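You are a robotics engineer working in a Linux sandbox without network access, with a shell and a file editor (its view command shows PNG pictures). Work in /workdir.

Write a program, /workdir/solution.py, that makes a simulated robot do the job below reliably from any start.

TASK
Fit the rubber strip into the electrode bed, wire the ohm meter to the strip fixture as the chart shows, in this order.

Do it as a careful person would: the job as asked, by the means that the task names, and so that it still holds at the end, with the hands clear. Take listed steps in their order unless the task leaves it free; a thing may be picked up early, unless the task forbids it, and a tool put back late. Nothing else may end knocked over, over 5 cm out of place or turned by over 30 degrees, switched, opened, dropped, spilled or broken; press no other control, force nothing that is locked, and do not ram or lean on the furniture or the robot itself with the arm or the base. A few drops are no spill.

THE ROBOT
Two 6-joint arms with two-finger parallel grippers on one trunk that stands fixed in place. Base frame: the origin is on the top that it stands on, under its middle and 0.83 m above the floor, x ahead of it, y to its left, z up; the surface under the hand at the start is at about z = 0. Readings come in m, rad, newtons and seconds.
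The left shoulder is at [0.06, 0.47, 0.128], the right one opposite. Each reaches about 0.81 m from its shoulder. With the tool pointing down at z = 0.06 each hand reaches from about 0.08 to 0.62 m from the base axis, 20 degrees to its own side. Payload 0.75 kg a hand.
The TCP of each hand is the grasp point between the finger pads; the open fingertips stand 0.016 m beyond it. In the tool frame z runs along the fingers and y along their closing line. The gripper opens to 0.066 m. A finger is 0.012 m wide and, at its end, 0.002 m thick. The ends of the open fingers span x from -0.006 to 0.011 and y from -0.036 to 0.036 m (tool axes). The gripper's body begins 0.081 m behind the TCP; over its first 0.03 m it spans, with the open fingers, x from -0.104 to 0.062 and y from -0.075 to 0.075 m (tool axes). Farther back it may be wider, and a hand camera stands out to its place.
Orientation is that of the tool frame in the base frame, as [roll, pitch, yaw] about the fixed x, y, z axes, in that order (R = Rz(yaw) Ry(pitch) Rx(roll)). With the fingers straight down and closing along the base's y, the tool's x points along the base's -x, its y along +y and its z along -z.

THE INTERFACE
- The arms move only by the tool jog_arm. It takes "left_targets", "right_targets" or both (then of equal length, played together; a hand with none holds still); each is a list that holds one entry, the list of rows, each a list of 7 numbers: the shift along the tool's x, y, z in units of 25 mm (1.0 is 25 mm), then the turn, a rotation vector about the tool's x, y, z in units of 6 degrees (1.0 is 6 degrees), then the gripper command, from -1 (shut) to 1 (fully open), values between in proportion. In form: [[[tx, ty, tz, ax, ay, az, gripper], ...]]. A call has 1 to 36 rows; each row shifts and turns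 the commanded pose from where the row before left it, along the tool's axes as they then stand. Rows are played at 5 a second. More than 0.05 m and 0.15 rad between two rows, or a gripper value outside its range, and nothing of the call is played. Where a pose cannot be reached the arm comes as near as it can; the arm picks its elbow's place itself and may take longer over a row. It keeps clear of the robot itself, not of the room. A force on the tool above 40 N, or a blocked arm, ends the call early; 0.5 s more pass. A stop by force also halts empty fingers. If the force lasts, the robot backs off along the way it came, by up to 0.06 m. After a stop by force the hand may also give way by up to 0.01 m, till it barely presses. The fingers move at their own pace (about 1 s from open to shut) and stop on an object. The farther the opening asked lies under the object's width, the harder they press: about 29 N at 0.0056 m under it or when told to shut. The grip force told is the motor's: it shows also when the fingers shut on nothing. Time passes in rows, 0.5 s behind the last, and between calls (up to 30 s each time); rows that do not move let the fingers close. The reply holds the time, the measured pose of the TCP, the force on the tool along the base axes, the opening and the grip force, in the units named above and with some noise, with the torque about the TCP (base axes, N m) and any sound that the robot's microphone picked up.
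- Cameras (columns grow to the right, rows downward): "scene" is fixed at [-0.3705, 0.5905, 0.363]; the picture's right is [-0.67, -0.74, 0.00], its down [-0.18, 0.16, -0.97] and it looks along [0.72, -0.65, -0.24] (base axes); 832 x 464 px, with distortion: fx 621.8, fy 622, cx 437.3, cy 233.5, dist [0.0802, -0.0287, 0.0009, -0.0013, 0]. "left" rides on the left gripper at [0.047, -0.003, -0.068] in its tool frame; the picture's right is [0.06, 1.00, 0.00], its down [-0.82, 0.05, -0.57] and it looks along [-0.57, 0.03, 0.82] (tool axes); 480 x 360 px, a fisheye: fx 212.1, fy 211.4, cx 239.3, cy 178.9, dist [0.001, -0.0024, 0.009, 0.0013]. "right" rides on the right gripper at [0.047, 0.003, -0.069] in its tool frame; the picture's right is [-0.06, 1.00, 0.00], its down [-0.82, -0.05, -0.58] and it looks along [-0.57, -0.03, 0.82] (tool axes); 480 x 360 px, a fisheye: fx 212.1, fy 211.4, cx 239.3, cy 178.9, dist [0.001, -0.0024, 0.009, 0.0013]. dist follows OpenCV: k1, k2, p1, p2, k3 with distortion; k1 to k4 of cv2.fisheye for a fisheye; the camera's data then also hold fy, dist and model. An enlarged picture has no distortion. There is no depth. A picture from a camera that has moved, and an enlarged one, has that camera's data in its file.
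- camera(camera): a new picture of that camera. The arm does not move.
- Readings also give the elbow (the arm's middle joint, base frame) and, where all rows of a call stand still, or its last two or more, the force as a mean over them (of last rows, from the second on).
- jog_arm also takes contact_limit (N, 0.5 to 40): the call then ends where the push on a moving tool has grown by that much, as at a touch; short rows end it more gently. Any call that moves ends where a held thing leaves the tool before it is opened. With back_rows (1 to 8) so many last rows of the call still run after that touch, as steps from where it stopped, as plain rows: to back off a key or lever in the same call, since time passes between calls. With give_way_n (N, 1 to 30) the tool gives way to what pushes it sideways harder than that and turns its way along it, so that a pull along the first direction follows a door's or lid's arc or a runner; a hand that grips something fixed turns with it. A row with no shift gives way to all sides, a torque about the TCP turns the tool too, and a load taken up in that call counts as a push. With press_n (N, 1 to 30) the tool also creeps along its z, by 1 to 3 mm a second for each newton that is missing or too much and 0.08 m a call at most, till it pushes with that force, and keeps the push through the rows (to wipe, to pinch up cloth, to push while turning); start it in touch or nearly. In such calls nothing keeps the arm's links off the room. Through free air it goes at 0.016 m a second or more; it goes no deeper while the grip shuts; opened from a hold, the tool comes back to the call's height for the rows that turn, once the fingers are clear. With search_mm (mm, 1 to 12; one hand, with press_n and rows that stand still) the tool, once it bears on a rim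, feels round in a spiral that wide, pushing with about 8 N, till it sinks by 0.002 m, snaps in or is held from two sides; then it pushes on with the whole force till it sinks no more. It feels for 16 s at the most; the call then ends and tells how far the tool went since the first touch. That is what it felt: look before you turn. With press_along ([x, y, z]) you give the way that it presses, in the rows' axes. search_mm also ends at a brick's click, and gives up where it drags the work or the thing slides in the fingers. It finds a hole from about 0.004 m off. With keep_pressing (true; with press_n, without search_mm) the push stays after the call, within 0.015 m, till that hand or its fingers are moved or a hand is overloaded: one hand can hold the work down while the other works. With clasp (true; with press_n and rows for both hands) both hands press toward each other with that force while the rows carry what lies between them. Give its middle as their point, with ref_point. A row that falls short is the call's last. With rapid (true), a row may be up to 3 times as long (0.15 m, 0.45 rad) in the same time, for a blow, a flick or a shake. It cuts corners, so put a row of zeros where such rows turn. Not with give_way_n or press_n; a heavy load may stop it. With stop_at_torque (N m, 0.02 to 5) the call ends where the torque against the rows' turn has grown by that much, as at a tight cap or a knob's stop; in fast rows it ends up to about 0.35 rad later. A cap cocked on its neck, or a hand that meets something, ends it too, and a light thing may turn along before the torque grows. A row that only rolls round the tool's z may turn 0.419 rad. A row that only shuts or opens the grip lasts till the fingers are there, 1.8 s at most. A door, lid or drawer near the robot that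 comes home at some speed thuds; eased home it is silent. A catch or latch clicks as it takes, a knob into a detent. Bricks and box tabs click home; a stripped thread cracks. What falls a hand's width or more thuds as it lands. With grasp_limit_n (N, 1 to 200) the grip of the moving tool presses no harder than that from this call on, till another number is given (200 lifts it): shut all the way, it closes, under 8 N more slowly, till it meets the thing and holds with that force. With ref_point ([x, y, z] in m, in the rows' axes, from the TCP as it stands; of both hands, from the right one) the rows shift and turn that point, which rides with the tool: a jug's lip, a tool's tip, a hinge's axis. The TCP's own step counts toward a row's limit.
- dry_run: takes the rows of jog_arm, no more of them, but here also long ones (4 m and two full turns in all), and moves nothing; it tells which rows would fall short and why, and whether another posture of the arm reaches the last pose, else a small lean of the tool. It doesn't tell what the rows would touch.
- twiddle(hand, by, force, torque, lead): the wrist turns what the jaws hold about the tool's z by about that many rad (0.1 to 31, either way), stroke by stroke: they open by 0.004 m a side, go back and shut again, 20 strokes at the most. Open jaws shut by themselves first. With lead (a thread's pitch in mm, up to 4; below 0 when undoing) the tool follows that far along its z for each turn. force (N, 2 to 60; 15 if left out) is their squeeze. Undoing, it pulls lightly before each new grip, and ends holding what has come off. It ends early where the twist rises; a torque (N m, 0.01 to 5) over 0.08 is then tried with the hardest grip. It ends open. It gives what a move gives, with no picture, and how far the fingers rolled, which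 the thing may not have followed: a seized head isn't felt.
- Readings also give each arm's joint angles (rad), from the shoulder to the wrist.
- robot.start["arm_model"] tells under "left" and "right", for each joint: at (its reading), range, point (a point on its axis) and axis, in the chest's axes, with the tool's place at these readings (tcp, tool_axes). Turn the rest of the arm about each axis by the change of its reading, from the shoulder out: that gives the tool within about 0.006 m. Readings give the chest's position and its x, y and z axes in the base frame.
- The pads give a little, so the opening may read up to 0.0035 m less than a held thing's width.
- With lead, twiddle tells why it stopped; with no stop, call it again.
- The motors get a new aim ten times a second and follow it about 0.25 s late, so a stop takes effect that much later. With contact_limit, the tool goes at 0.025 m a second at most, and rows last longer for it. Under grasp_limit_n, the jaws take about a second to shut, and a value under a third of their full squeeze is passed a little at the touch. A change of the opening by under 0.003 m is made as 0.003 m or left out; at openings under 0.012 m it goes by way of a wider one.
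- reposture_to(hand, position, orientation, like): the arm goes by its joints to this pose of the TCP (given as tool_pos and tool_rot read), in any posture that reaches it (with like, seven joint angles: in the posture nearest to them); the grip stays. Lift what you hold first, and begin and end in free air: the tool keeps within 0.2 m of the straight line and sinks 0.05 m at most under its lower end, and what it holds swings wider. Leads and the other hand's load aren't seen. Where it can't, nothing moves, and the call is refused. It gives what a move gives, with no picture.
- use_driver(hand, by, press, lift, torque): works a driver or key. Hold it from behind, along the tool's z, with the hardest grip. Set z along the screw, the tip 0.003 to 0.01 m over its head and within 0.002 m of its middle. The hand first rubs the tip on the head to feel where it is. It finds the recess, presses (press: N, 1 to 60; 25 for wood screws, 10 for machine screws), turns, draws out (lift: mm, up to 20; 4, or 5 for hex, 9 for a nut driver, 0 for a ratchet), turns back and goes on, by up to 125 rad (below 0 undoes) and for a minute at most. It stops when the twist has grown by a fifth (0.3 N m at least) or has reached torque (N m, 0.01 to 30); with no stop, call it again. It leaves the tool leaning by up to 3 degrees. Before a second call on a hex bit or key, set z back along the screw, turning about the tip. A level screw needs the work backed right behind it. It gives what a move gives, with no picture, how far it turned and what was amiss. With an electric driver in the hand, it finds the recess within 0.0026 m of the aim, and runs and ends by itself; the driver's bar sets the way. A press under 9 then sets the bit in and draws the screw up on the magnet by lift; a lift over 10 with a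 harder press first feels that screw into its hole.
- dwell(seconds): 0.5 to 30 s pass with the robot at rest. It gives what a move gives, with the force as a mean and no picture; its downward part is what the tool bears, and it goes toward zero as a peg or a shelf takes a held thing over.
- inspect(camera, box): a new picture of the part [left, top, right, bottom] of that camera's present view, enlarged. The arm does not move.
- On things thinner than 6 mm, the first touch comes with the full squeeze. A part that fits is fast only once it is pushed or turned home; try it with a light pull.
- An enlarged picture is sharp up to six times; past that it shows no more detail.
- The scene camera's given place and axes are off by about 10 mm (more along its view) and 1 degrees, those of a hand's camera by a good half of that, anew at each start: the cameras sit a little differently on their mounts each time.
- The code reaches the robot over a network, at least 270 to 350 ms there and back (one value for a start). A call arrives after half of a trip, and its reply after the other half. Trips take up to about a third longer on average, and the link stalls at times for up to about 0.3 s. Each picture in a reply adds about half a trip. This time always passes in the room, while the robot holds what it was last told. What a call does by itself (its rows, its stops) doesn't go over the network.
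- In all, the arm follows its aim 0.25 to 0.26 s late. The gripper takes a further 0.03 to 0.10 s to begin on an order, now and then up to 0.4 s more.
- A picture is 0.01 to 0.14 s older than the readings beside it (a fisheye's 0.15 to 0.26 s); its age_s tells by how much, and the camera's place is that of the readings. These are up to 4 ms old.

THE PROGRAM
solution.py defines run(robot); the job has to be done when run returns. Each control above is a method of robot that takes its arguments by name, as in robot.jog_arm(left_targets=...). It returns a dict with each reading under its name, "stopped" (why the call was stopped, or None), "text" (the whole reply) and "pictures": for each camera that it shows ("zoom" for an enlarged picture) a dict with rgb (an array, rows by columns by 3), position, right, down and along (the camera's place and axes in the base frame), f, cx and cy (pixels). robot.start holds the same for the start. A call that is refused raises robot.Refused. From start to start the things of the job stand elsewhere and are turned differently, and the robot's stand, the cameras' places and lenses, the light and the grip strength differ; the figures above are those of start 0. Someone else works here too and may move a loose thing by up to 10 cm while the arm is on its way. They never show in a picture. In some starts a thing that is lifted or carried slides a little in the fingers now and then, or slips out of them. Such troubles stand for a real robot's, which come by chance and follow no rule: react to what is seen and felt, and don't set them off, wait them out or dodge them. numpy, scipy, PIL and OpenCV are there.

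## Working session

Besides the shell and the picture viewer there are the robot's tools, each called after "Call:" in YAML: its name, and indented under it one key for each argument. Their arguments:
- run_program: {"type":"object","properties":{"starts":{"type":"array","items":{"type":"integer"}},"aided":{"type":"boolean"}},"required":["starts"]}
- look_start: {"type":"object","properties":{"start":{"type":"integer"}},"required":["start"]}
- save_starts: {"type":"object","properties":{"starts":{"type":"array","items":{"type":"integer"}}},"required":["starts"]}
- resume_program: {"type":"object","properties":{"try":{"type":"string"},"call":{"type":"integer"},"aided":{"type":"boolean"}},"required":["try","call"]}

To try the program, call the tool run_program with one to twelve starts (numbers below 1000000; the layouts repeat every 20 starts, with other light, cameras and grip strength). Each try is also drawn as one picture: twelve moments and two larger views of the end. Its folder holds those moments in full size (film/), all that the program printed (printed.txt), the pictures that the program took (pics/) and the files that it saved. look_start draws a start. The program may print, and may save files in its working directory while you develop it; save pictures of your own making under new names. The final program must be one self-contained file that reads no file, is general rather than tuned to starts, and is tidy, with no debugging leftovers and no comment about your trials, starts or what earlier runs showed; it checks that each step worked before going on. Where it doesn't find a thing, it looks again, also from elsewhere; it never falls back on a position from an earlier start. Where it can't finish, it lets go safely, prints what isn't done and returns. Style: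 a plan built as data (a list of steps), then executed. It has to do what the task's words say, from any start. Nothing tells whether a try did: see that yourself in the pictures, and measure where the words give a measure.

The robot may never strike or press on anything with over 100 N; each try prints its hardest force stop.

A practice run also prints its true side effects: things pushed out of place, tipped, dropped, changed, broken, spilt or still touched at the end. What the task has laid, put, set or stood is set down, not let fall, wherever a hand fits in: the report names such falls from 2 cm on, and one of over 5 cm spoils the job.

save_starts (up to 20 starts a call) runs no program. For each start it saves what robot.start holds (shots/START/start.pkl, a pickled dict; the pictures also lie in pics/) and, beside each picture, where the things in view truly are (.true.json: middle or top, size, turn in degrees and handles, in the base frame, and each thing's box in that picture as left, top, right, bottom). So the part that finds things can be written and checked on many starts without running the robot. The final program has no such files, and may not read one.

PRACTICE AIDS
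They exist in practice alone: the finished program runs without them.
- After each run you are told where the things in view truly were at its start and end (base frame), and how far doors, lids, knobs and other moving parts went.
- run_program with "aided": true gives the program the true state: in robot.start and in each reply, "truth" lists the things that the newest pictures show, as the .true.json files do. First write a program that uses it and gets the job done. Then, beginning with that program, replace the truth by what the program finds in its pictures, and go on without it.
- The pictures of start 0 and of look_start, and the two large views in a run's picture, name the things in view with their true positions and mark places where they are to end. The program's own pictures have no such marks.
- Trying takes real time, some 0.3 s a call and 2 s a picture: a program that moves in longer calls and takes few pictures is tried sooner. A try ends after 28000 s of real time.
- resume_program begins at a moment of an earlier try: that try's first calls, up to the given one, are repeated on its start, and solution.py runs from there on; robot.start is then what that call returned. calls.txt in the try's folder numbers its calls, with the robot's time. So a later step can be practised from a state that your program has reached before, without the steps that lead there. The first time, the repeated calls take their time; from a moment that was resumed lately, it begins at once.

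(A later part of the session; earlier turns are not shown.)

Call:
run_program:
  starts: [100,101,103,104,106,107,108,109,112,119]
  aided: true

```text
start 100: the program ran to its end; ended at 485 s after 276 calls; force stops 0; side effects: none; picture: runs/026_start100/film.png
truly, at the start (base frame, m): rubber strip middle [0.39, -0.297, 0.019], turned -96.0 degrees; electrode bed top [0.387, -0.06, 0.067], turned -90.0 degrees; blue lead middle [0.146, 0.066, 0.011]; blue plug middle [0.165, 0.304, 0.014], turned -5.0 degrees; blue plug middle [0.127, -0.172, 0.014], turned -5.0 degrees; red lead middle [0.178, 0.064, 0.011]; red plug middle [0.196, 0.302, 0.014], turned -5.0 degrees; red plug middle [0.159, -0.175, 0.014], turned -5.0 degrees; green lead middle [0.21, 0.061, 0.011]; green plug middle [0.228, 0.299, 0.014], turned -5.0 degrees; green plug middle [0.191, -0.177, 0.014], turned -5.0 degrees; black lead middle [0.242, 0.059, 0.011]; black plug middle [0.26, 0.297, 0.014], turned -5.0 degrees; black plug middle [0.223, -0.18, 0.014], turned -5.0 degrees; yellow lead middle [0.273, 0.056, 0.011]; yellow plug middle [0.292, 0.294, 0.014], turned -5.0 degrees
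truly, at the end (base frame, m): rubber strip middle [0.386, -0.059, 0.07], turned -90.0 degrees; electrode bed top [0.387, -0.06, 0.067], turned -90.0 degrees; blue lead middle [0.218, 0.031, 0.021]; blue plug middle [0.341, 0.128, 0.032], turned -90.0 degrees; blue plug middle [0.341, -0.06, 0.032], turned 90.0 degrees; red lead middle [0.23, 0.091, 0.019]; red plug middle [0.341, 0.224, 0.032], turned -90.0 degrees; red plug middle [0.342, 0.004, 0.032], turned 90.0 degrees; green lead middle [0.235, 0.023, 0.021]; green plug middle [0.341, 0.16, 0.032], turned -90.0 degrees; green plug middle [0.341, -0.124, 0.032], turned 90.0 degrees; black lead middle [0.232, 0.03, 0.02]; black plug middle [0.342, 0.096, 0.032], turned -90.0 degrees; black plug middle [0.341, -0.092, 0.032], turned 90.0 degrees; yellow lead middle [0.23, 0.071, 0.019]; yellow plug middle [0.341, 0.192, 0.032], turned -90.0 degrees
The strip is in its bed and all five leads are plugged in.

start 101: the program ran to its end; ended at 435 s after 252 calls; force stops 0; side effects: none; picture: runs/026_start101/film.png
truly, at the start (base frame, m): rubber strip middle [0.321, -0.347, 0.019], turned -102.0 degrees; electrode bed top [0.337, -0.11, 0.067], turned -90.0 degrees; blue lead middle [0.114, 0.076, 0.011]; blue plug middle [0.133, 0.315, 0.014], turned -5.0 degrees; blue plug middle [0.095, -0.162, 0.014], turned -5.0 degrees; red lead middle [0.146, 0.074, 0.011]; red plug middle [0.165, 0.312, 0.014], turned -5.0 degrees; red plug middle [0.127, -0.164, 0.014], turned -5.0 degrees; green lead middle [0.178, 0.071, 0.011]; green plug middle [0.197, 0.31, 0.014], turned -5.0 degrees; green plug middle [0.159, -0.167, 0.014], turned -5.0 degrees; black lead middle [0.21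, 0.069, 0.011]; black plug middle [0.229, 0.307, 0.014], turned -5.0 degrees; black plug middle [0.191, -0.17, 0.014], turned -5.0 degrees; yellow lead middle [0.242, 0.066, 0.011]; yellow plug middle [0.261, 0.304, 0.014], turned -5.0 degrees
truly, at the end (base frame, m): rubber strip middle [0.337, -0.109, 0.07], turned -90.0 degrees; electrode bed top [0.338, -0.11, 0.067], turned -90.0 degrees; blue lead middle [0.169, -0.018, 0.02]; blue plug middle [0.292, 0.079, 0.032], turned -91.0 degrees; blue plug middle [0.292, -0.111, 0.032], turned 90.0 degrees; red lead middle [0.182, 0.037, 0.019]; red plug middle [0.293, 0.175, 0.032], turned -90.0 degrees; red plug middle [0.291, -0.047, 0.032], turned 90.0 degrees; green lead middle [0.187, -0.026, 0.019]; green plug middle [0.292, 0.111, 0.032], turned -91.0 degrees; green plug middle [0.292, -0.175, 0.032], turned 90.0 degrees; black lead middle [0.193, -0.015, 0.02]; black plug middle [0.292, 0.047, 0.032], turned -91.0 degrees; black plug middle [0.292, -0.143, 0.032], turned 91.0 degrees; yellow lead middle [0.225, 0.037, 0.02]; yellow plug middle [0.293, 0.143, 0.032], turned -91.0 degrees
The strip is in its bed and all five leads are plugged in.

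start 103: the program ran to its end; ended at 860 s after 542 calls; force stops 11, the hardest at 44 N; side effects: none; picture: runs/026_start103/film.png
truly, at the start (base frame, m): rubber strip middle [0.354, -0.198, 0.019], turned -76.0 degrees; electrode bed top [0.338, -0.012, 0.067], turned -90.0 degrees; blue lead middle [0.12, -0.01, 0.011]; blue plug middle [0.135, 0.229, 0.014], turned -4.0 degrees; blue plug middle [0.105, -0.248, 0.014], turned -4.0 degrees; red lead middle [0.152, -0.012, 0.011]; red plug middle [0.167, 0.227, 0.014], turned -4.0 degrees; red plug middle [0.137, -0.25, 0.014], turned -4.0 degrees; green lead middle [0.184, -0.014, 0.011]; green plug middle [0.199, 0.225, 0.014], turned -4.0 degrees; green plug middle [0.169, -0.253, 0.014], turned -4.0 degrees; black lead middle [0.216, -0.016, 0.011]; black plug middle [0.231, 0.223, 0.014], turned -4.0 degrees; black plug middle [0.201, -0.255, 0.014], turned -4.0 degrees; yellow lead middle [0.248, -0.018, 0.011]; yellow plug middle [0.263, 0.22, 0.014], turned -4.0 degrees
truly, at the end (base frame, m): rubber strip middle [0.338, -0.011, 0.07], turned -90.0 degrees; electrode bed top [0.339, -0.012, 0.067], turned -90.0 degrees; blue lead middle [0.106, -0.007, 0.011]; blue plug middle [0.153, 0.222, 0.014], turned -27.0 degrees; blue plug middle [0.113, -0.244, 0.014], turned 1.0 degrees; red lead middle [0.173, 0.161, 0.02]; red plug middle [0.291, 0.274, 0.032], turned -90.0 degrees; red plug middle [0.292, 0.052, 0.032], turned 90.0 degrees; green lead middle [0.184, 0.064, 0.018]; green plug middle [0.289, 0.21, 0.032], turned -90.0 degrees; green plug middle [0.293, -0.076, 0.032], turned 90.0 degrees; black lead middle [0.218, -0.016, 0.011]; black plug middle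 [0.236, 0.222, 0.014], turned -3.0 degrees; black plug middle [0.207, -0.254, 0.014], turned -2.0 degrees; yellow lead middle [0.236, 0.146, 0.025]; yellow plug middle [0.291, 0.242, 0.032], turned -90.0 degrees
Starting over: not right home: green plug for GUARD
Starting over: not right home: green plug for GUARD
Starting over: not right home: green plug for GUARD
Starting over: not right home: green plug for GUARD
Starting over: not right home: green plug for GUARD
Starting over: not right home: green plug for GUARD
Starting over: not right home: green plug for GUARD
Starting over: not right home: green plug for GUARD
Starting over: not right home: green plug for GUARD
Starting over: not right home: green plug for GUARD
Giving up: not right home: green plug for GUARD. Not done: wire GUARD to E with the green lead; wire SENSE - to C with the blue lead; wire FORCE - to D with the black lead

start 104: the program ran to its end; ended at 550 s after 332 calls; force stops 0; side effects: none; picture: runs/026_start104/film.png
truly, at the start (base frame, m): rubber strip middle [0.41, -0.258, 0.019], turned -86.0 degrees; electrode bed top [0.387, -0.06, 0.067], turned -90.0 degrees; blue lead middle [0.164, -0.033, 0.011]; blue plug middle [0.148, 0.206, 0.014], turned 4.0 degrees; blue plug middle [0.179, -0.271, 0.014], turned 4.0 degrees; red lead middle [0.196, -0.031, 0.011]; red plug middle [0.18, 0.208, 0.014], turned 4.0 degrees; red plug middle [0.211, -0.269, 0.014], turned 4.0 degrees; green lead middle [0.228, -0.028, 0.011]; green plug middle [0.212, 0.21, 0.014], turned 4.0 degrees; green plug middle [0.243, -0.267, 0.014], turned 4.0 degrees; black lead middle [0.26, -0.026, 0.011]; black plug middle [0.244, 0.212, 0.014], turned 4.0 degrees; black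 plug middle [0.275, -0.265, 0.014], turned 4.0 degrees; yellow lead middle [0.292, -0.024, 0.011]; yellow plug middle [0.276, 0.214, 0.014], turned 4.0 degrees
truly, at the end (base frame, m): rubber strip middle [0.387, -0.059, 0.07], turned -89.0 degrees; electrode bed top [0.388, -0.06, 0.067], turned -90.0 degrees; blue lead middle [0.219, 0.028, 0.02]; blue plug middle [0.341, 0.128, 0.032], turned -90.0 degrees; blue plug middle [0.342, -0.061, 0.032], turned 90.0 degrees; red lead middle [0.287, 0.134, 0.029]; red plug middle [0.341, 0.224, 0.032], turned -90.0 degrees; red plug middle [0.342, 0.003, 0.032], turned 90.0 degrees; green lead middle [0.234, 0.015, 0.02]; green plug middle [0.341, 0.16, 0.032], turned -90.0 degrees; green plug middle [0.342, -0.125, 0.032], turned 90.0 degrees; black lead middle [0.219, -0.001, 0.02]; black plug middle [0.341, 0.096, 0.032], turned -90.0 degrees; black plug middle [0.342, -0.093, 0.032], turned 91.0 degrees; yellow lead middle [0.224, 0.069, 0.018]; yellow plug middle [0.338, 0.192, 0.032], turned -90.0 degrees
Starting over: not right home: yellow plug for SENSE +
The strip is in its bed and all five leads are plugged in.

start 106: the program ran to its end; ended at 691 s after 407 calls; force stops 0; side effects: none; picture: runs/026_start106/film.png
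truly, at the start (base frame, m): rubber strip middle [0.39, -0.401, 0.019], turned -113.0 degrees; electrode bed top [0.387, -0.16, 0.067], turned -90.0 degrees; blue lead middle [0.145, 0.016, 0.011]; blue plug middle [0.153, 0.255, 0.014], turned -2.0 degrees; blue plug middle [0.137, -0.222, 0.014], turned -2.0 degrees; red lead middle [0.177, 0.015, 0.011]; red plug middle [0.185, 0.254, 0.014], turned -2.0 degrees; red plug middle [0.169, -0.224, 0.014], turned -2.0 degrees; green lead middle [0.209, 0.014, 0.011]; green plug middle [0.217, 0.253, 0.014], turned -2.0 degrees; green plug middle [0.201, -0.225, 0.014], turned -2.0 degrees; black lead middle [0.241, 0.013, 0.011]; black plug middle [0.249, 0.252, 0.014], turned -2.0 degrees; black plug middle [0.233, -0.226, 0.014], turned -2.0 degrees; yellow lead middle [0.273, 0.012, 0.011]; yellow plug middle [0.281, 0.251, 0.014], turned -2.0 degrees
truly, at the end (base frame, m): rubber strip middle [0.388, -0.161, 0.07], turned -90.0 degrees; electrode bed top [0.387, -0.16, 0.067], turned -90.0 degrees; blue lead middle [0.219, -0.071, 0.02]; blue plug middle [0.341, 0.028, 0.032], turned -90.0 degrees; blue plug middle [0.341, -0.16, 0.032], turned 90.0 degrees; red lead middle [0.225, -0.005, 0.018]; red plug middle [0.341, 0.124, 0.032], turned -90.0 degrees; red plug middle [0.341, -0.096, 0.032], turned 90.0 degrees; green lead middle [0.234, -0.081, 0.018]; green plug middle [0.341, 0.06, 0.032], turned -90.0 degrees; green plug middle [0.341, -0.224, 0.032], turned 90.0 degrees; black lead middle [0.22, -0.096, 0.019]; black plug middle [0.34, -0.004, 0.032], turned -90.0 degrees; black plug middle [0.341, -0.192, 0.032], turned 91.0 degrees; yellow lead middle [0.272, -0.017, 0.02]; yellow plug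 middle [0.341, 0.092, 0.032], turned -91.0 degrees
Starting over: not right home: red plug for FORCE +
Starting over: not right home: blue plug for SENSE -
The strip is in its bed and all five leads are plugged in.

start 107: the program ran to its end; ended at 463 s after 258 calls; force stops 0; side effects: none; picture: runs/026_start107/film.png
truly, at the start (base frame, m): rubber strip middle [0.376, -0.401, 0.019], turned -117.0 degrees; electrode bed top [0.386, -0.157, 0.067], turned -89.0 degrees; blue lead middle [0.173, 0.038, 0.011]; blue plug middle [0.162, 0.277, 0.014], turned 3.0 degrees; blue plug middle [0.183, -0.201, 0.014], turned 2.0 degrees; red lead middle [0.204, 0.039, 0.011]; red plug middle [0.194, 0.278, 0.014], turned 3.0 degrees; red plug middle [0.215, -0.199, 0.014], turned 2.0 degrees; green lead middle [0.236, 0.041, 0.011]; green plug middle [0.226, 0.28, 0.014], turned 3.0 degrees; green plug middle [0.247, -0.198, 0.014], turned 2.0 degrees; black lead middle [0.268, 0.042, 0.011]; black plug middle [0.258, 0.281, 0.014], turned 3.0 degrees; black plug middle [0.279, -0.197, 0.014], turned 2.0 degrees; yellow lead middle [0.3, 0.044, 0.011]; yellow plug middle [0.29, 0.282, 0.014], turned 3.0 degrees
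truly, at the end (base frame, m): rubber strip middle [0.387, -0.158, 0.07], turned -89.0 degrees; electrode bed top [0.387, -0.157, 0.067], turned -89.0 degrees; blue lead middle [0.218, -0.066, 0.019]; blue plug middle [0.341, 0.028, 0.032], turned -90.0 degrees; blue plug middle [0.341, -0.158, 0.032], turned 91.0 degrees; red lead middle [0.237, -0.02, 0.02]; red plug middle [0.341, 0.124, 0.032], turned -90.0 degrees; red plug middle [0.34, -0.094, 0.032], turned 91.0 degrees; green lead middle [0.236, -0.083, 0.021]; green plug middle [0.341, 0.06, 0.032], turned -90.0 degrees; green plug middle [0.341, -0.222, 0.032], turned 91.0 degrees; black lead middle [0.279, -0.052, 0.018]; black plug middle [0.341, -0.004, 0.032], turned -90.0 degrees; black plug middle [0.341, -0.19, 0.032], turned 91.0 degrees; yellow lead middle [0.301, -0.003, 0.018]; yellow plug middle [0.341, 0.092, 0.032], turned -90.0 degrees
The strip is in its bed and all five leads are plugged in.

start 108: the program ran to its end; ended at 748 s after 461 calls; force stops 0; side effects: none; picture: runs/026_start108/film.png
truly, at the start (base frame, m): rubber strip middle [0.384, -0.254, 0.019], turned -103.0 degrees; electrode bed top [0.387, -0.06, 0.067], turned -90.0 degrees; blue lead middle [0.142, 0.06, 0.011]; blue plug middle [0.157, 0.299, 0.014], turned -4.0 degrees; blue plug middle [0.127, -0.178, 0.014], turned -4.0 degrees; red lead middle [0.174, 0.058, 0.011]; red plug middle [0.189, 0.297, 0.014], turned -4.0 degrees; red plug middle [0.159, -0.18, 0.014], turned -4.0 degrees; green lead middle [0.206, 0.056, 0.011]; green plug middle [0.221, 0.295, 0.014], turned -4.0 degrees; green plug middle [0.191, -0.182, 0.014], turned -4.0 degrees; black lead middle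 [0.238, 0.054, 0.011]; black plug middle [0.253, 0.293, 0.014], turned -4.0 degrees; black plug middle [0.223, -0.184, 0.014], turned -4.0 degrees; yellow lead middle [0.27, 0.052, 0.011]; yellow plug middle [0.285, 0.291, 0.014], turned -4.0 degrees
truly, at the end (base frame, m): rubber strip middle [0.387, -0.061, 0.07], turned -90.0 degrees; electrode bed top [0.387, -0.06, 0.067], turned -90.0 degrees; blue lead middle [0.131, 0.062, 0.011]; blue plug middle [0.158, 0.3, 0.014], turned -6.0 degrees; blue plug middle [0.128, -0.176, 0.014], turned 2.0 degrees; red lead middle [0.221, 0.113, 0.018]; red plug middle [0.342, 0.224, 0.032], turned -90.0 degrees; red plug middle [0.337, 0.004, 0.032], turned 90.0 degrees; green lead middle [0.206, 0.056, 0.011]; green plug middle [0.221, 0.295, 0.014], turned -4.0 degrees; green plug middle [0.191, -0.182, 0.014], turned -4.0 degrees; black lead middle [0.238, 0.054, 0.011]; black plug middle [0.253, 0.293, 0.014], turned -4.0 degrees; black plug middle [0.223, -0.184, 0.014], turned -4.0 degrees; yellow lead middle [0.27, 0.052, 0.011]; yellow plug middle [0.285, 0.291, 0.014], turned -4.0 degrees
Starting over: not right home: red plug for A
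Starting over: not right home: red plug for A
Starting over: not right home: red plug for A
Starting over: not right home: red plug for A
Starting over: not right home: red plug for A
Starting over: not right home: red plug for A
Starting over: not right home: red plug for A
Starting over: not right home: red plug for A
Starting over: not right home: red plug for A
Starting over: not right home: red plug for A
Giving up: not right home: red plug for A. Not done: wire FORCE + to A with the red lead; wire SENSE + to B with the yellow lead; wire GUARD to E with the green lead; wire SENSE - to C with the blue lead; wire FORCE - to D with the black lead

start 109: the program ran to its end; ended at 390 s after 210 calls; force stops 11, the hardest at 47 N; side effects: none; picture: runs/026_start109/film.png
truly, at the start (base frame, m): rubber strip middle [0.407, -0.245, 0.019], turned -102.0 degrees; electrode bed top [0.387, -0.06, 0.067], turned -90.0 degrees; blue lead middle [0.159, 0.014, 0.011]; blue plug middle [0.184, 0.251, 0.014], turned -6.0 degrees; blue plug middle [0.133, -0.224, 0.014], turned -6.0 degrees; red lead middle [0.191, 0.01, 0.011]; red plug middle [0.216, 0.248, 0.014], turned -6.0 degrees; red plug middle [0.165, -0.228, 0.014], turned -6.0 degrees; green lead middle [0.222, 0.007, 0.011]; green plug middle [0.248, 0.244, 0.014], turned -6.0 degrees; green plug middle [0.197, -0.231, 0.014], turned -6.0 degrees; black lead middle [0.254, 0.003, 0.011]; black plug middle [0.28, 0.241, 0.014], turned -6.0 degrees; black plug middle [0.229, -0.234, 0.014], turned -6.0 degrees; yellow lead middle [0.286, 0.0, 0.011]; yellow plug middle [0.312, 0.238, 0.014], turned -6.0 degrees
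truly, at the end (base frame, m): rubber strip middle [0.387, -0.059, 0.07], turned -90.0 degrees; electrode bed top [0.387, -0.06, 0.067], turned -90.0 degrees; blue lead middle [0.153, 0.014, 0.011]; blue plug middle [0.184, 0.251, 0.014], turned -8.0 degrees; blue plug middle [0.133, -0.223, 0.014], turned -6.0 degrees; red lead middle [0.222, 0.113, 0.02]; red plug middle [0.34, 0.224, 0.032], turned -90.0 degrees; red plug middle [0.341, 0.004, 0.032], turned 90.0 degrees; green lead middle [0.222, 0.007, 0.011]; green plug middle [0.247, 0.245, 0.014], turned -6.0 degrees; green plug middle [0.197, -0.231, 0.014], turned -6.0 degrees; black lead middle [0.254, 0.003, 0.011]; black plug middle [0.28, 0.241, 0.014], turned -6.0 degrees; black plug middle [0.223, -0.234, 0.014], turned -9.0 degrees; yellow lead middle [0.286, 0.0, 0.011]; yellow plug middle [0.311, 0.237, 0.014], turned -6.0 degrees
Starting over: stopped in row 3 (left hand): the force on the tool passed its limit at 42 N (the readings are from after the stop); the commanded pose is now the measured one
Starting over: stopped in row 5 (left hand): the force on the tool passed its limit at 41 N (the readings are from after the stop); the commanded pose is now the measured one
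Starting over: stopped in row 5 (left hand): the force on the tool passed its limit at 40 N (the readings are from after the stop); the commanded pose is now the measured one
Starting over: stopped in row 6 (left hand): the force on the tool passed its limit at 41 N (the readings are from after the stop); the commanded pose is now the measured one
Starting over: stopped in row 4 (left hand): the force on the tool passed its limit at 47 N (the readings are from after the stop); the commanded pose is now the measured one
Starting over: stopped in row 5 (left hand): the force on the tool passed its limit at 42 N (the readings are from after the stop); the commanded pose is now the measured one
Starting over: stopped in row 5 (left hand): the force on the tool passed its limit at 44 N (the readings are from after the stop); the commanded pose is now the measured one
Starting over: stopped in row 5 (left hand): the force on the tool passed its limit at 41 N (the readings are from after the stop); the commanded pose is now the measured one
Starting over: stopped in row 6 (left hand): the force on the tool passed its limit at 44 N (the readings are from after the stop); the commanded pose is now the measured one
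Starting over: stopped in row 6 (left hand): the force on the tool passed its limit at 40 N (the readings are from after the stop); the commanded pose is now the measured one
Giving up: stopped in row 5 (left hand): the force on the tool passed its limit at 44 N (the readings are from after the stop); the commanded pose is now the measured one. Not done: wire SENSE + to B with the yellow lead; wire GUARD to E with the green lead; wire SENSE - to C with the blue lead; wire FORCE - to D with the black lead

start 112: the program ran to its end; ended at 523 s after 309 calls; force stops 0; side effects: none; picture: runs/026_start112/film.png
truly, at the start (base frame, m): rubber strip middle [0.392, -0.256, 0.019], turned -92.0 degrees; electrode bed top [0.387, -0.06, 0.067], turned -90.0 degrees; blue lead middle [0.154, 0.0, 0.011]; blue plug middle [0.129, 0.238, 0.014], turned 6.0 degrees; blue plug middle [0.178, -0.237, 0.014], turned 6.0 degrees; red lead middle [0.185, 0.004, 0.011]; red plug middle [0.161, 0.241, 0.014], turned 6.0 degrees; red plug middle [0.21, -0.234, 0.014], turned 6.0 degrees; green lead middle [0.217, 0.007, 0.011]; green plug middle [0.193, 0.245, 0.014], turned 6.0 degrees; green plug middle [0.242, -0.231, 0.014], turned 6.0 degrees; black lead middle [0.249, 0.01, 0.011]; black plug middle [0.224, 0.248, 0.014], turned 6.0 degrees; black plug middle [0.274, -0.228, 0.014], turned 6.0 degrees; yellow lead middle [0.281, 0.013, 0.011]; yellow plug middle [0.256, 0.251, 0.014], turned 6.0 degrees
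truly, at the end (base frame, m): rubber strip middle [0.387, -0.06, 0.07], turned -90.0 degrees; electrode bed top [0.388, -0.06, 0.067], turned -90.0 degrees; blue lead middle [0.219, 0.028, 0.021]; blue plug middle [0.341, 0.128, 0.032], turned -90.0 degrees; blue plug middle [0.342, -0.06, 0.032], turned 90.0 degrees; red lead middle [0.231, 0.096, 0.02]; red plug middle [0.342, 0.224, 0.032], turned -90.0 degrees; red plug middle [0.342, 0.004, 0.032], turned 90.0 degrees; green lead middle [0.234, 0.021, 0.021]; green plug middle [0.341, 0.16, 0.032], turned -90.0 degrees; green plug middle [0.342, -0.124, 0.032], turned 90.0 degrees; black lead middle [0.229, 0.022, 0.02]; black plug middle [0.341, 0.096, 0.032], turned -90.0 degrees; black plug middle [0.342, -0.092, 0.032], turned 90.0 degrees; yellow lead middle [0.228, 0.066, 0.019]; yellow plug middle [0.342, 0.192, 0.032], turned -90.0 degrees
Starting over: the black plug for D isn't where it was
The strip is in its bed and all five leads are plugged in.

start 119: the program ran to its end; ended at 558 s after 315 calls; force stops 3, the hardest at 44 N; side effects: none; picture: runs/026_start119/film.png
truly, at the start (base frame, m): rubber strip middle [0.357, -0.181, 0.019], turned -105.0 degrees; electrode bed top [0.337, 0.04, 0.067], turned -90.0 degrees; blue lead middle [0.109, 0.077, 0.011]; blue plug middle [0.126, 0.315, 0.014], turned -4.0 degrees; blue plug middle [0.092, -0.162, 0.014], turned -4.0 degrees; red lead middle [0.141, 0.074, 0.011]; red plug middle [0.158, 0.313, 0.014], turned -4.0 degrees; red plug middle [0.124, -0.164, 0.014], turned -4.0 degrees; green lead middle [0.173, 0.072, 0.011]; green plug middle [0.19, 0.31, 0.014], turned -4.0 degrees; green plug middle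 [0.156, -0.166, 0.014], turned -4.0 degrees; black lead middle [0.205, 0.07, 0.011]; black plug middle [0.222, 0.308, 0.014], turned -4.0 degrees; black plug middle [0.188, -0.169, 0.014], turned -4.0 degrees; yellow lead middle [0.237, 0.067, 0.011]; yellow plug middle [0.254, 0.306, 0.014], turned -4.0 degrees
truly, at the end (base frame, m): rubber strip middle [0.338, 0.041, 0.07], turned -90.0 degrees; electrode bed top [0.337, 0.04, 0.067], turned -90.0 degrees; blue lead middle [0.169, 0.124, 0.022]; blue plug middle [0.291, 0.228, 0.032], turned -90.0 degrees; blue plug middle [0.291, 0.04, 0.032], turned 90.0 degrees; red lead middle [0.175, 0.216, 0.021]; red plug middle [0.291, 0.324, 0.032], turned -90.0 degrees; red plug middle [0.291, 0.104, 0.032], turned 90.0 degrees; green lead middle [0.184, 0.114, 0.021]; green plug middle [0.291, 0.26, 0.032], turned -90.0 degrees; green plug middle [0.291, -0.024, 0.032], turned 90.0 degrees; black lead middle [0.176, 0.103, 0.02]; black plug middle [0.291, 0.196, 0.032], turned -90.0 degrees; black plug middle [0.291, 0.008, 0.032], turned 90.0 degrees; yellow lead middle [0.182, 0.162, 0.021]; yellow plug middle [0.291, 0.292, 0.032], turned -90.0 degrees
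Starting over: stopped in row 1 (left hand): the force on the tool passed its limit at 44 N (the readings are from after the stop); the commanded pose is now the measured one
Starting over: stopped in row 1 (left hand): the force on the tool passed its limit at 40 N (the readings are from after the stop); the commanded pose is now the measured one
Starting over: stopped in row 1 (left hand): the force on the tool passed its limit at 40 N (the readings are from after the stop); the commanded pose is now the measured one
The strip is in its bed and all five leads are plugged in.
```

```bash
cd /workdir
cat > t_end.py <<'E'
import sys,glob,re,collections
T=collections.defaultdict(list)
for d in sorted(glob.glob(f'runs/{sys.argv[1]}*')):
    seen=collections.Counter()
    for l in open(d+'/log.txt'):
        m=re.match(r'\[(\d+) .*END (\w+) plug for (.*?) (jab\S*|lean\S*|again\S*|) ?fast (\w+) F (\S+) depth (\S+)',l)
        if m:
            seen[m[3]]+=1
            if seen[m[3]]<=4: T[m[4]].append((m[5]=='True',d[-3:],m[1],m[3].replace(' ','').replace('ORCE','').replace('ENSE','').replace('UARD',''),m[6],m[7]))
for k,v in sorted(T.items()):
    print(k,sum(x[0] for x in v),'/',len(v),'| ok:',' '.join(f'{x[3]}:{x[4] if "lean" in k else x[5]}' for x in v if x[0]),'\n    fails:',' '.join(f'{x[1]}@{x[2]}:{x[3]}>{x[5]}' for x in v if not x[0]))
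E
python3 t_end.py 026
```

```text
again-jab.4 2 / 8 | ok: C:19.1 A:18.0 
    fails: 106@109:F+>19.2 106@233:G>13.9 106@296:S->13.8 106@298:S->14.6 106@300:S->14.0 108@113:A>14.0
again-lean.3 6 / 10 | ok: B:16 D:22 G:22 F-:24 B:18 S-:22 
    fails: 103@191:G>14.4 104@144:S+>14.7 104@162:S+>14.3 106@107:F+>14.5
again-lean.7 0 / 6 | ok:  
    fails: 103@182:G>14.4 103@200:G>14.2 104@153:S+>16.0 106@118:F+>16.4 108@102:A>14.5 108@111:A>14.0
jab.25 13 / 14 | ok: B:18.8 A:18.8 S-:19.2 B:19.6 F+:19.9 A:19.0 D:19.0 F+:20.2 A:19.1 F+:20.2 A:20.3 E:20.1 F-:18.9 
    fails: 103@169:G>16.1
jab0 26 / 27 | ok: A:19.6 S+:18.7 F-:19.5 D:18.5 F+:20.8 G:20.0 E:18.7 S-:19.4 B:19.4 E:20.1 G:19.5 E:20.5 C:19.4 S+:18.6 E:19.8 B:19.3 S-:19.1 F+:19.5 F+:19.6 B:19.2 G:18.8 E:19.8 C:18.9 G:19.3 C:19.7 D:19.2 
    fails: 101@195:C>14.5
lean.4/leak.5 10 / 14 | ok: G:16 A:16 F-:16 F+:16 F+:18 A:22 S+:20 G:16 F-:16 S+:18 
    fails: 104@135:B>16.1 106@84:F+>14.9 106@227:G>15.3 106@380:F->17.4
lean.4/leak0 18 / 25 | ok: F+:22 B:22 E:18 S-:20 C:18 S+:16 D:18 S+:18 F-:16 C:18 D:16 E:20 C:16 A:16 S+:18 S-:16 F-:18 D:24 
    fails: 103@95:A>15.4 104@120:S+>14.9 104@317:D>14.6 106@282:S->14.8 108@93:A>14.3 119@131:B>15.9 119@261:S->14.4
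```

```bash
cd /workdir; ls; wc -l p*.py main.py dbg.py solution.py; cat build.sh; cat solution.py; cat sh.sh
```

```text
__pycache__
ba0.py
bak
build.sh
cal.py
cal2.py
cal3.py
ck
dbg.py
dev.py
ed.py
edge.py
exp.py
exp_stroke.py
fing.py
kin.py
last.sh
lock
main.py
mont.py
p1_geom.py
p2_vision.py
p3_shapes.py
p4_things.py
p5_arm.py
p6_job.py
pics
plot.py
replay.py
runs
sh.sh
shots
solution.py
start0
t_bias.py
t_bias0.py
t_bias2.py
t_drive.py
t_end.py
t_find.py
t_front.py
t_hand.py
t_k.py
t_k2.py
t_k3.py
t_k4.py
t_k5.py
t_plug.py
t_push.py
t_reach.py
t_reach2.py
t_reach3.py
t_rev.py
t_rev2.py
t_rev3.py
t_stiff.py
t_strip.py
t_strip2.py
t_strip3.py
t_wide.py
v
which.txt
x_ck.py
x_rev.py
x_room.py
x_snap.py
x_strip.py
x_wide.py
    94 p1_geom.py
   166 p2_vision.py
   108 p3_shapes.py
   107 p4_things.py
   327 p5_arm.py
   676 p6_job.py
     9 plot.py
  1478 main.py
    99 dbg.py
    14 solution.py
  3078 total
#!/bin/bash
cd /workdir; cat p[0-9]_*.py > main.py
import sys; sys.path.insert(0,'/workdir')
from dbg import whole
import main as M, numpy as np
def run(robot):
    rng=np.random.default_rng(int(abs(sum(robot.start['left_tool_pos']))*1e4)+int(robot.start['pictures']['left']['rgb'].sum()))
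    def first(s):
        k=rng.integers(4); s.tag=['jab0','jab.25','lean.4/leak0','lean.4/leak.5'][k]
        if k<2: s.jab(.25*k)
        else: s.LEAK=.5*(k-2); s.feel_in(12); s.press(.4)
    def again(s,attempt):
        k=rng.integers(3); s.tag='again-'+['lean.3','lean.7','jab.4'][k]
        s.press([.3,.7][k]) if k<2 else s.jab(.4)
    M.Push.first,M.Push.again=first,again
    whole(robot)
#!/bin/bash
# sh.sh RUN FROM TO [grep -v pattern]
cd /workdir; awk -v a=$2 -v b=$3 '{n=substr($1,2)+0} n>=a && n<=b' runs/$1/log.txt | grep -v -E "${4:-  fit }" | cut -c1-${W:-140} | sed 's/^\[\([0-9]*\) [0-9]*s\]/\1/'
```

```bash
cd /workdir; cat p1_geom.py p2*.py
```

```text
"""Fit the rubber strip into the electrode bed, then wire the ohm meter to the fixture.

The arms' readings are several degrees off, so each arm first calibrates itself on the two boxes. From
then on every thing is placed by fitting its edges to pictures of the hand cameras.
"""
from copy import copy
from itertools import product

import cv2
import numpy as np
from scipy.spatial.transform import Rotation

MM = 0.001
DEG = np.pi / 180
X, Y, Z = np.eye(3)


class Trouble(Exception):
    """A step did not work out."""


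# ---------------------------------------------------------------- poses (4 x 4)

def turn(vector):
    return cv2.Rodrigues(np.asarray(vector, float))[0]


def turn_vector(matrix):
    return Rotation.from_matrix(matrix).as_rotvec()


def pose(place=(0, 0, 0), axes=np.eye(3)):
    T = np.eye(4)
    T[:3, :3], T[:3, 3] = axes, place
    return T


def squared(axes):
    u, _, v = np.linalg.svd(axes)
    return u @ v


def inv(T):
    return pose(-T[:3, :3].T @ T[:3, 3], T[:3, :3].T)


def apply(T, points):
    return np.asarray(points, float) @ T[:3, :3].T + T[:3, 3]


def step_pose(v):
    """The pose of a small step [shift, turn]."""
    return pose(v[:3], turn(v[3:]))


def step_between(A, B):
    D = inv(A) @ B
    return np.r_[D[:3, 3], turn_vector(D[:3, :3])]


def level(place, yaw=0.0):
    return pose(place, turn(Z * yaw))


def yaw_of(T):
    return np.arctan2(T[1, 0], T[0, 0])


def wrap(angle):
    return (angle + np.pi) % (2 * np.pi) - np.pi


def shifted(T, by):
    return pose(T[:3, 3] + by, T[:3, :3])


def raised(T, height):
    return shifted(T, Z * max(0.0, height - T[2, 3]))


def hand_pose(place, yaw=0.0, tilt=0.0, roll=0.0):
    """Fingers down and camera looking along yaw; tilt swings the fingers forward."""
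    return pose(place, turn(Z * yaw) @ turn(X * roll) @ turn(-Y * tilt) @ np.diag([-1.0, 1.0, -1.0]))


def unit(v):
    return v / np.maximum(np.linalg.norm(v, axis=-1, keepdims=True), 1e-12)


def spread(shift_mm, turn_deg):
    """Covariance of a pose from its standard deviations."""
    return np.diag(np.r_[np.ones(3) * shift_mm * MM, np.ones(3) * turn_deg * DEG] ** 2)


# ---------------------------------------------------------------- pictures and edge fitting

class Picture:
    """A hand camera's picture; `eye` is the camera's calibrated pose, `veil` hides the fingers."""

    def __init__(self, data):
        self.data = data
        self.rgb = data["rgb"].astype(np.float32)
        self.height, self.width = self.rgb.shape[:2]
        axes = np.array([data["right"], data["down"], data["along"]]).T
        self.read_eye = pose(data["position"], squared(axes))
        self.eye = self.read_eye
        self.joints = None
        self.veil = []

    def project(self, points):
        """Pixels of points given in the camera's frame."""
        d = self.data
        x, y, z = points[..., 0], points[..., 1], points[..., 2]
        if d.get("model") == "fisheye":
            r = np.hypot(x, y) + 1e-12
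            t = np.arctan2(r, z)
            scale = t * np.polyval(np.r_[d["dist"][::-1], 1], t * t) / r
        else:
            scale = 1 / np.maximum(z, 1e-4)
        return np.stack([d["cx"] + d["f"] * x * scale, d["cy"] + d.get("fy", d["f"]) * y * scale], -1)

    def shows(self, points, margin=0.01):
        """Which points (camera frame) lie in the picture and clear of the fingers."""
        uv, rays = self.project(points), unit(points)
        inside = (uv > 2).all(-1) & (uv < [self.width - 3, self.height - 3]).all(-1) & (rays[..., 2] > 0.45)
        for planes in self.veil:
            inside &= (rays @ planes.T).max(-1) > margin
        return inside

    def hiding(self, bodies):
        """The picture less what lies behind some convex bodies, each given by its corners."""
        rest = copy(self)
        for body in bodies:
            points = apply(inv(self.eye), body)
            hull = points[cv2.convexHull(np.float32(points[:, :2] / points[:, 2:]), returnPoints=False)[:, 0]]
            normals = unit(np.cross(hull, np.roll(hull, 1, 0)))
            rest.veil = [*rest.veil, -normals * np.sign(normals @ hull.mean(0))[:, None]]
        return rest

    def flatten(self, plane, size, grain):
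        """The picture laid onto the xy plane of a pose, centred on it, and where that is in view."""
        u, v = np.meshgrid(*[(np.arange(int(s / grain)) - int(s / grain) // 2) * grain for s in size])
        points = apply(inv(self.eye) @ plane, np.dstack([u, v, 0 * u]))
        return sample(self.rgb, self.project(points)), self.shows(points)


def sample(image, uv):
    uv = np.asarray(uv, np.float32)
    return cv2.remap(image, uv[..., 0], uv[..., 1], cv2.INTER_LINEAR, borderMode=cv2.BORDER_REPLICATE)


def blur(image, sigma):
    return cv2.GaussianBlur(image, (0, 0), sigma)


# An edge sample is a row [point, tangent, side, sign]: with sign 1 the picture's tone rises toward
# side, with -1 it falls, with 0 it may do either.

def line(a, b, side, sign, count, trim=0.1):
    a, b = np.asarray(a, float), np.asarray(b, float)
    points = a + np.linspace(trim, 1 - trim, count)[:, None] * (b - a)
    return np.c_[points, np.tile(np.r_[unit(b - a), side, sign], (count, 1))]


def ring(centre, radius, sign, count):
    """A circle round the x axis."""
    a = np.arange(count) * 2 * np.pi / count
    out = np.c_[0 * a, np.cos(a), np.sin(a)]
    return np.c_[centre + radius * out, np.cross(X, out), out, np.full(count, sign)]


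def edge_pixels(picture, T, edges):
    """Where the samples fall in the picture, and their normals there."""
    points = apply(T, edges[:, :3])
    uv = picture.project(points)
    along = unit(picture.project(points + 1e-4 * edges[:, 3:6] @ T[:3, :3].T) - uv)
    side = picture.project(points + 1e-4 * edges[:, 6:9] @ T[:3, :3].T) - uv
    normal = along[:, ::-1] * [-1, 1]
    return uv, normal * np.sign((normal * side).sum(1))[:, None]


def edges_in_view(picture, shape, T):
    edges = shape(inv(T)[:3, 3])
    return edges[picture.shows(apply(T, edges[:, :3]))]


def seek_edges(tone, uv, normal, sign, reach, least):
    """For each sample, the strongest step of tone along its normal: its offset, and whether there is one."""
    offsets = np.arange(-reach - 1.5, reach + 1.51, 0.5)
    across = uv[:, None] + normal[:, None] * offsets[:, None]
    along = (normal[:, ::-1] * [-1, 1])[:, None]
    profile = np.mean([sample(tone, across + k * along) for k in (-2, -1, 0, 1, 2)], 0)
    slope = profile[:, 2:] - profile[:, :-2]
    slope = np.where(sign[:, None] == 0, np.abs(slope), slope * sign[:, None])
    k = slope[:, 1:-1].argmax(1) + 1
    before, peak, after = (slope[np.arange(len(k)), k + j] for j in (-1, 0, 1))
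    found = (peak > least) & (peak >= before) & (peak >= after)
    fine = 0.25 * (before - after) / np.minimum(before - 2 * peak + after, -1e-6)
    return offsets[k + 1] + np.clip(fine, -0.5, 0.5), found


def search_pose(picture, tone, shape, T, cov, cap=6.0):
    """The pose near T at which the shape's edges lie best on the picture's, from coarse to fine."""
    edges = edges_in_view(picture, shape, T)
    if len(edges) < 8:
        return T
    edges = edges[::1 + len(edges) // 200]
    uv, normal = edge_pixels(picture, T, edges)
    random = np.random.default_rng(0)
    root = np.linalg.cholesky(cov)
    seeds, width = np.zeros((1, 6)), None
    for count, scale in ((5000, 1.0), (2500, 0.3), (1200, 0.1)):
        draws = seeds[random.integers(len(seeds), size=count)] + scale * random.normal(size=(count, 6))
        draws[:len(seeds)] = seeds
        steps = draws @ root.T
        points = edges[:, :3] @ Rotation.from_rotvec(steps[:, 3:]).as_matrix().transpose(0, 2, 1)
        moved = picture.project(apply(T, points + steps[:, None, :3]))
        width = width or np.median(np.abs(((moved - uv) * normal).sum(-1)))
        sigma = np.clip(0.3 * width * scale, 1.0, 8.0)
        soft = blur(tone, sigma)
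        slope = (sample(soft, moved + normal * sigma / 2) - sample(soft, moved - normal * sigma / 2))
        slope = np.where(edges[:, 9] == 0, np.abs(slope), slope * edges[:, 9])
        score = np.tanh(slope / cap).mean(1) - 0.004 * (draws ** 2).sum(1)
        seeds = draws[np.argsort(-score)[:12]]
    return T @ step_pose(root @ seeds[0])


class Fit:
    """A shape's pose in the camera's frame, its covariance, and the share of its edges that were met."""

    def __init__(self, T, cov, share, count):
        self.T, self.cov, self.share, self.count = T, cov, share, count


def fit_shape(picture, tone, shape, expected, cov, start=None, least=2.0, reaches=(6, 4, 3, 2, 2)):
    """Fit a shape, expected at a pose with that covariance, to the steps of tone in a picture."""
    T = search_pose(picture, tone, shape, expected if start is None else start, cov)
    tone, prior = blur(tone, 0.8), np.linalg.inv(cov)
    for reach in reaches:
        edges = edges_in_view(picture, shape, T)
        if len(edges) < 8:
            return Fit(T, cov, 0.0, 0)
        uv, normal = edge_pixels(picture, T, edges)
        offset, found = seek_edges(tone, uv, normal, edges[:, 9], reach, least)
        target = uv + normal * offset[:, None]
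        for _ in range(4):
            points = apply(T, edges[:, :3])
            uv = picture.project(points)
            miss = ((uv - target) * normal).sum(1)
            pull = np.stack([((picture.project(points + 1e-6 * a) - uv) * normal).sum(1) / 1e-6
                             for a in T[:3, :3].T], 1)
            rows = np.c_[pull, np.cross(edges[:, :3], pull)]
            weight = found / (1 + (miss / (0.35 * reach)) ** 2) / 1.2 ** 2
            information = rows.T @ (rows * weight[:, None]) + prior
            gradient = rows.T @ (weight * miss) + prior @ step_between(expected, T)
            T = T @ step_pose(-np.linalg.solve(information, gradient))
    met = found & (np.abs(miss) < 1.3)
    return Fit(T, np.linalg.inv(information), met.mean(), int(met.sum()))
```

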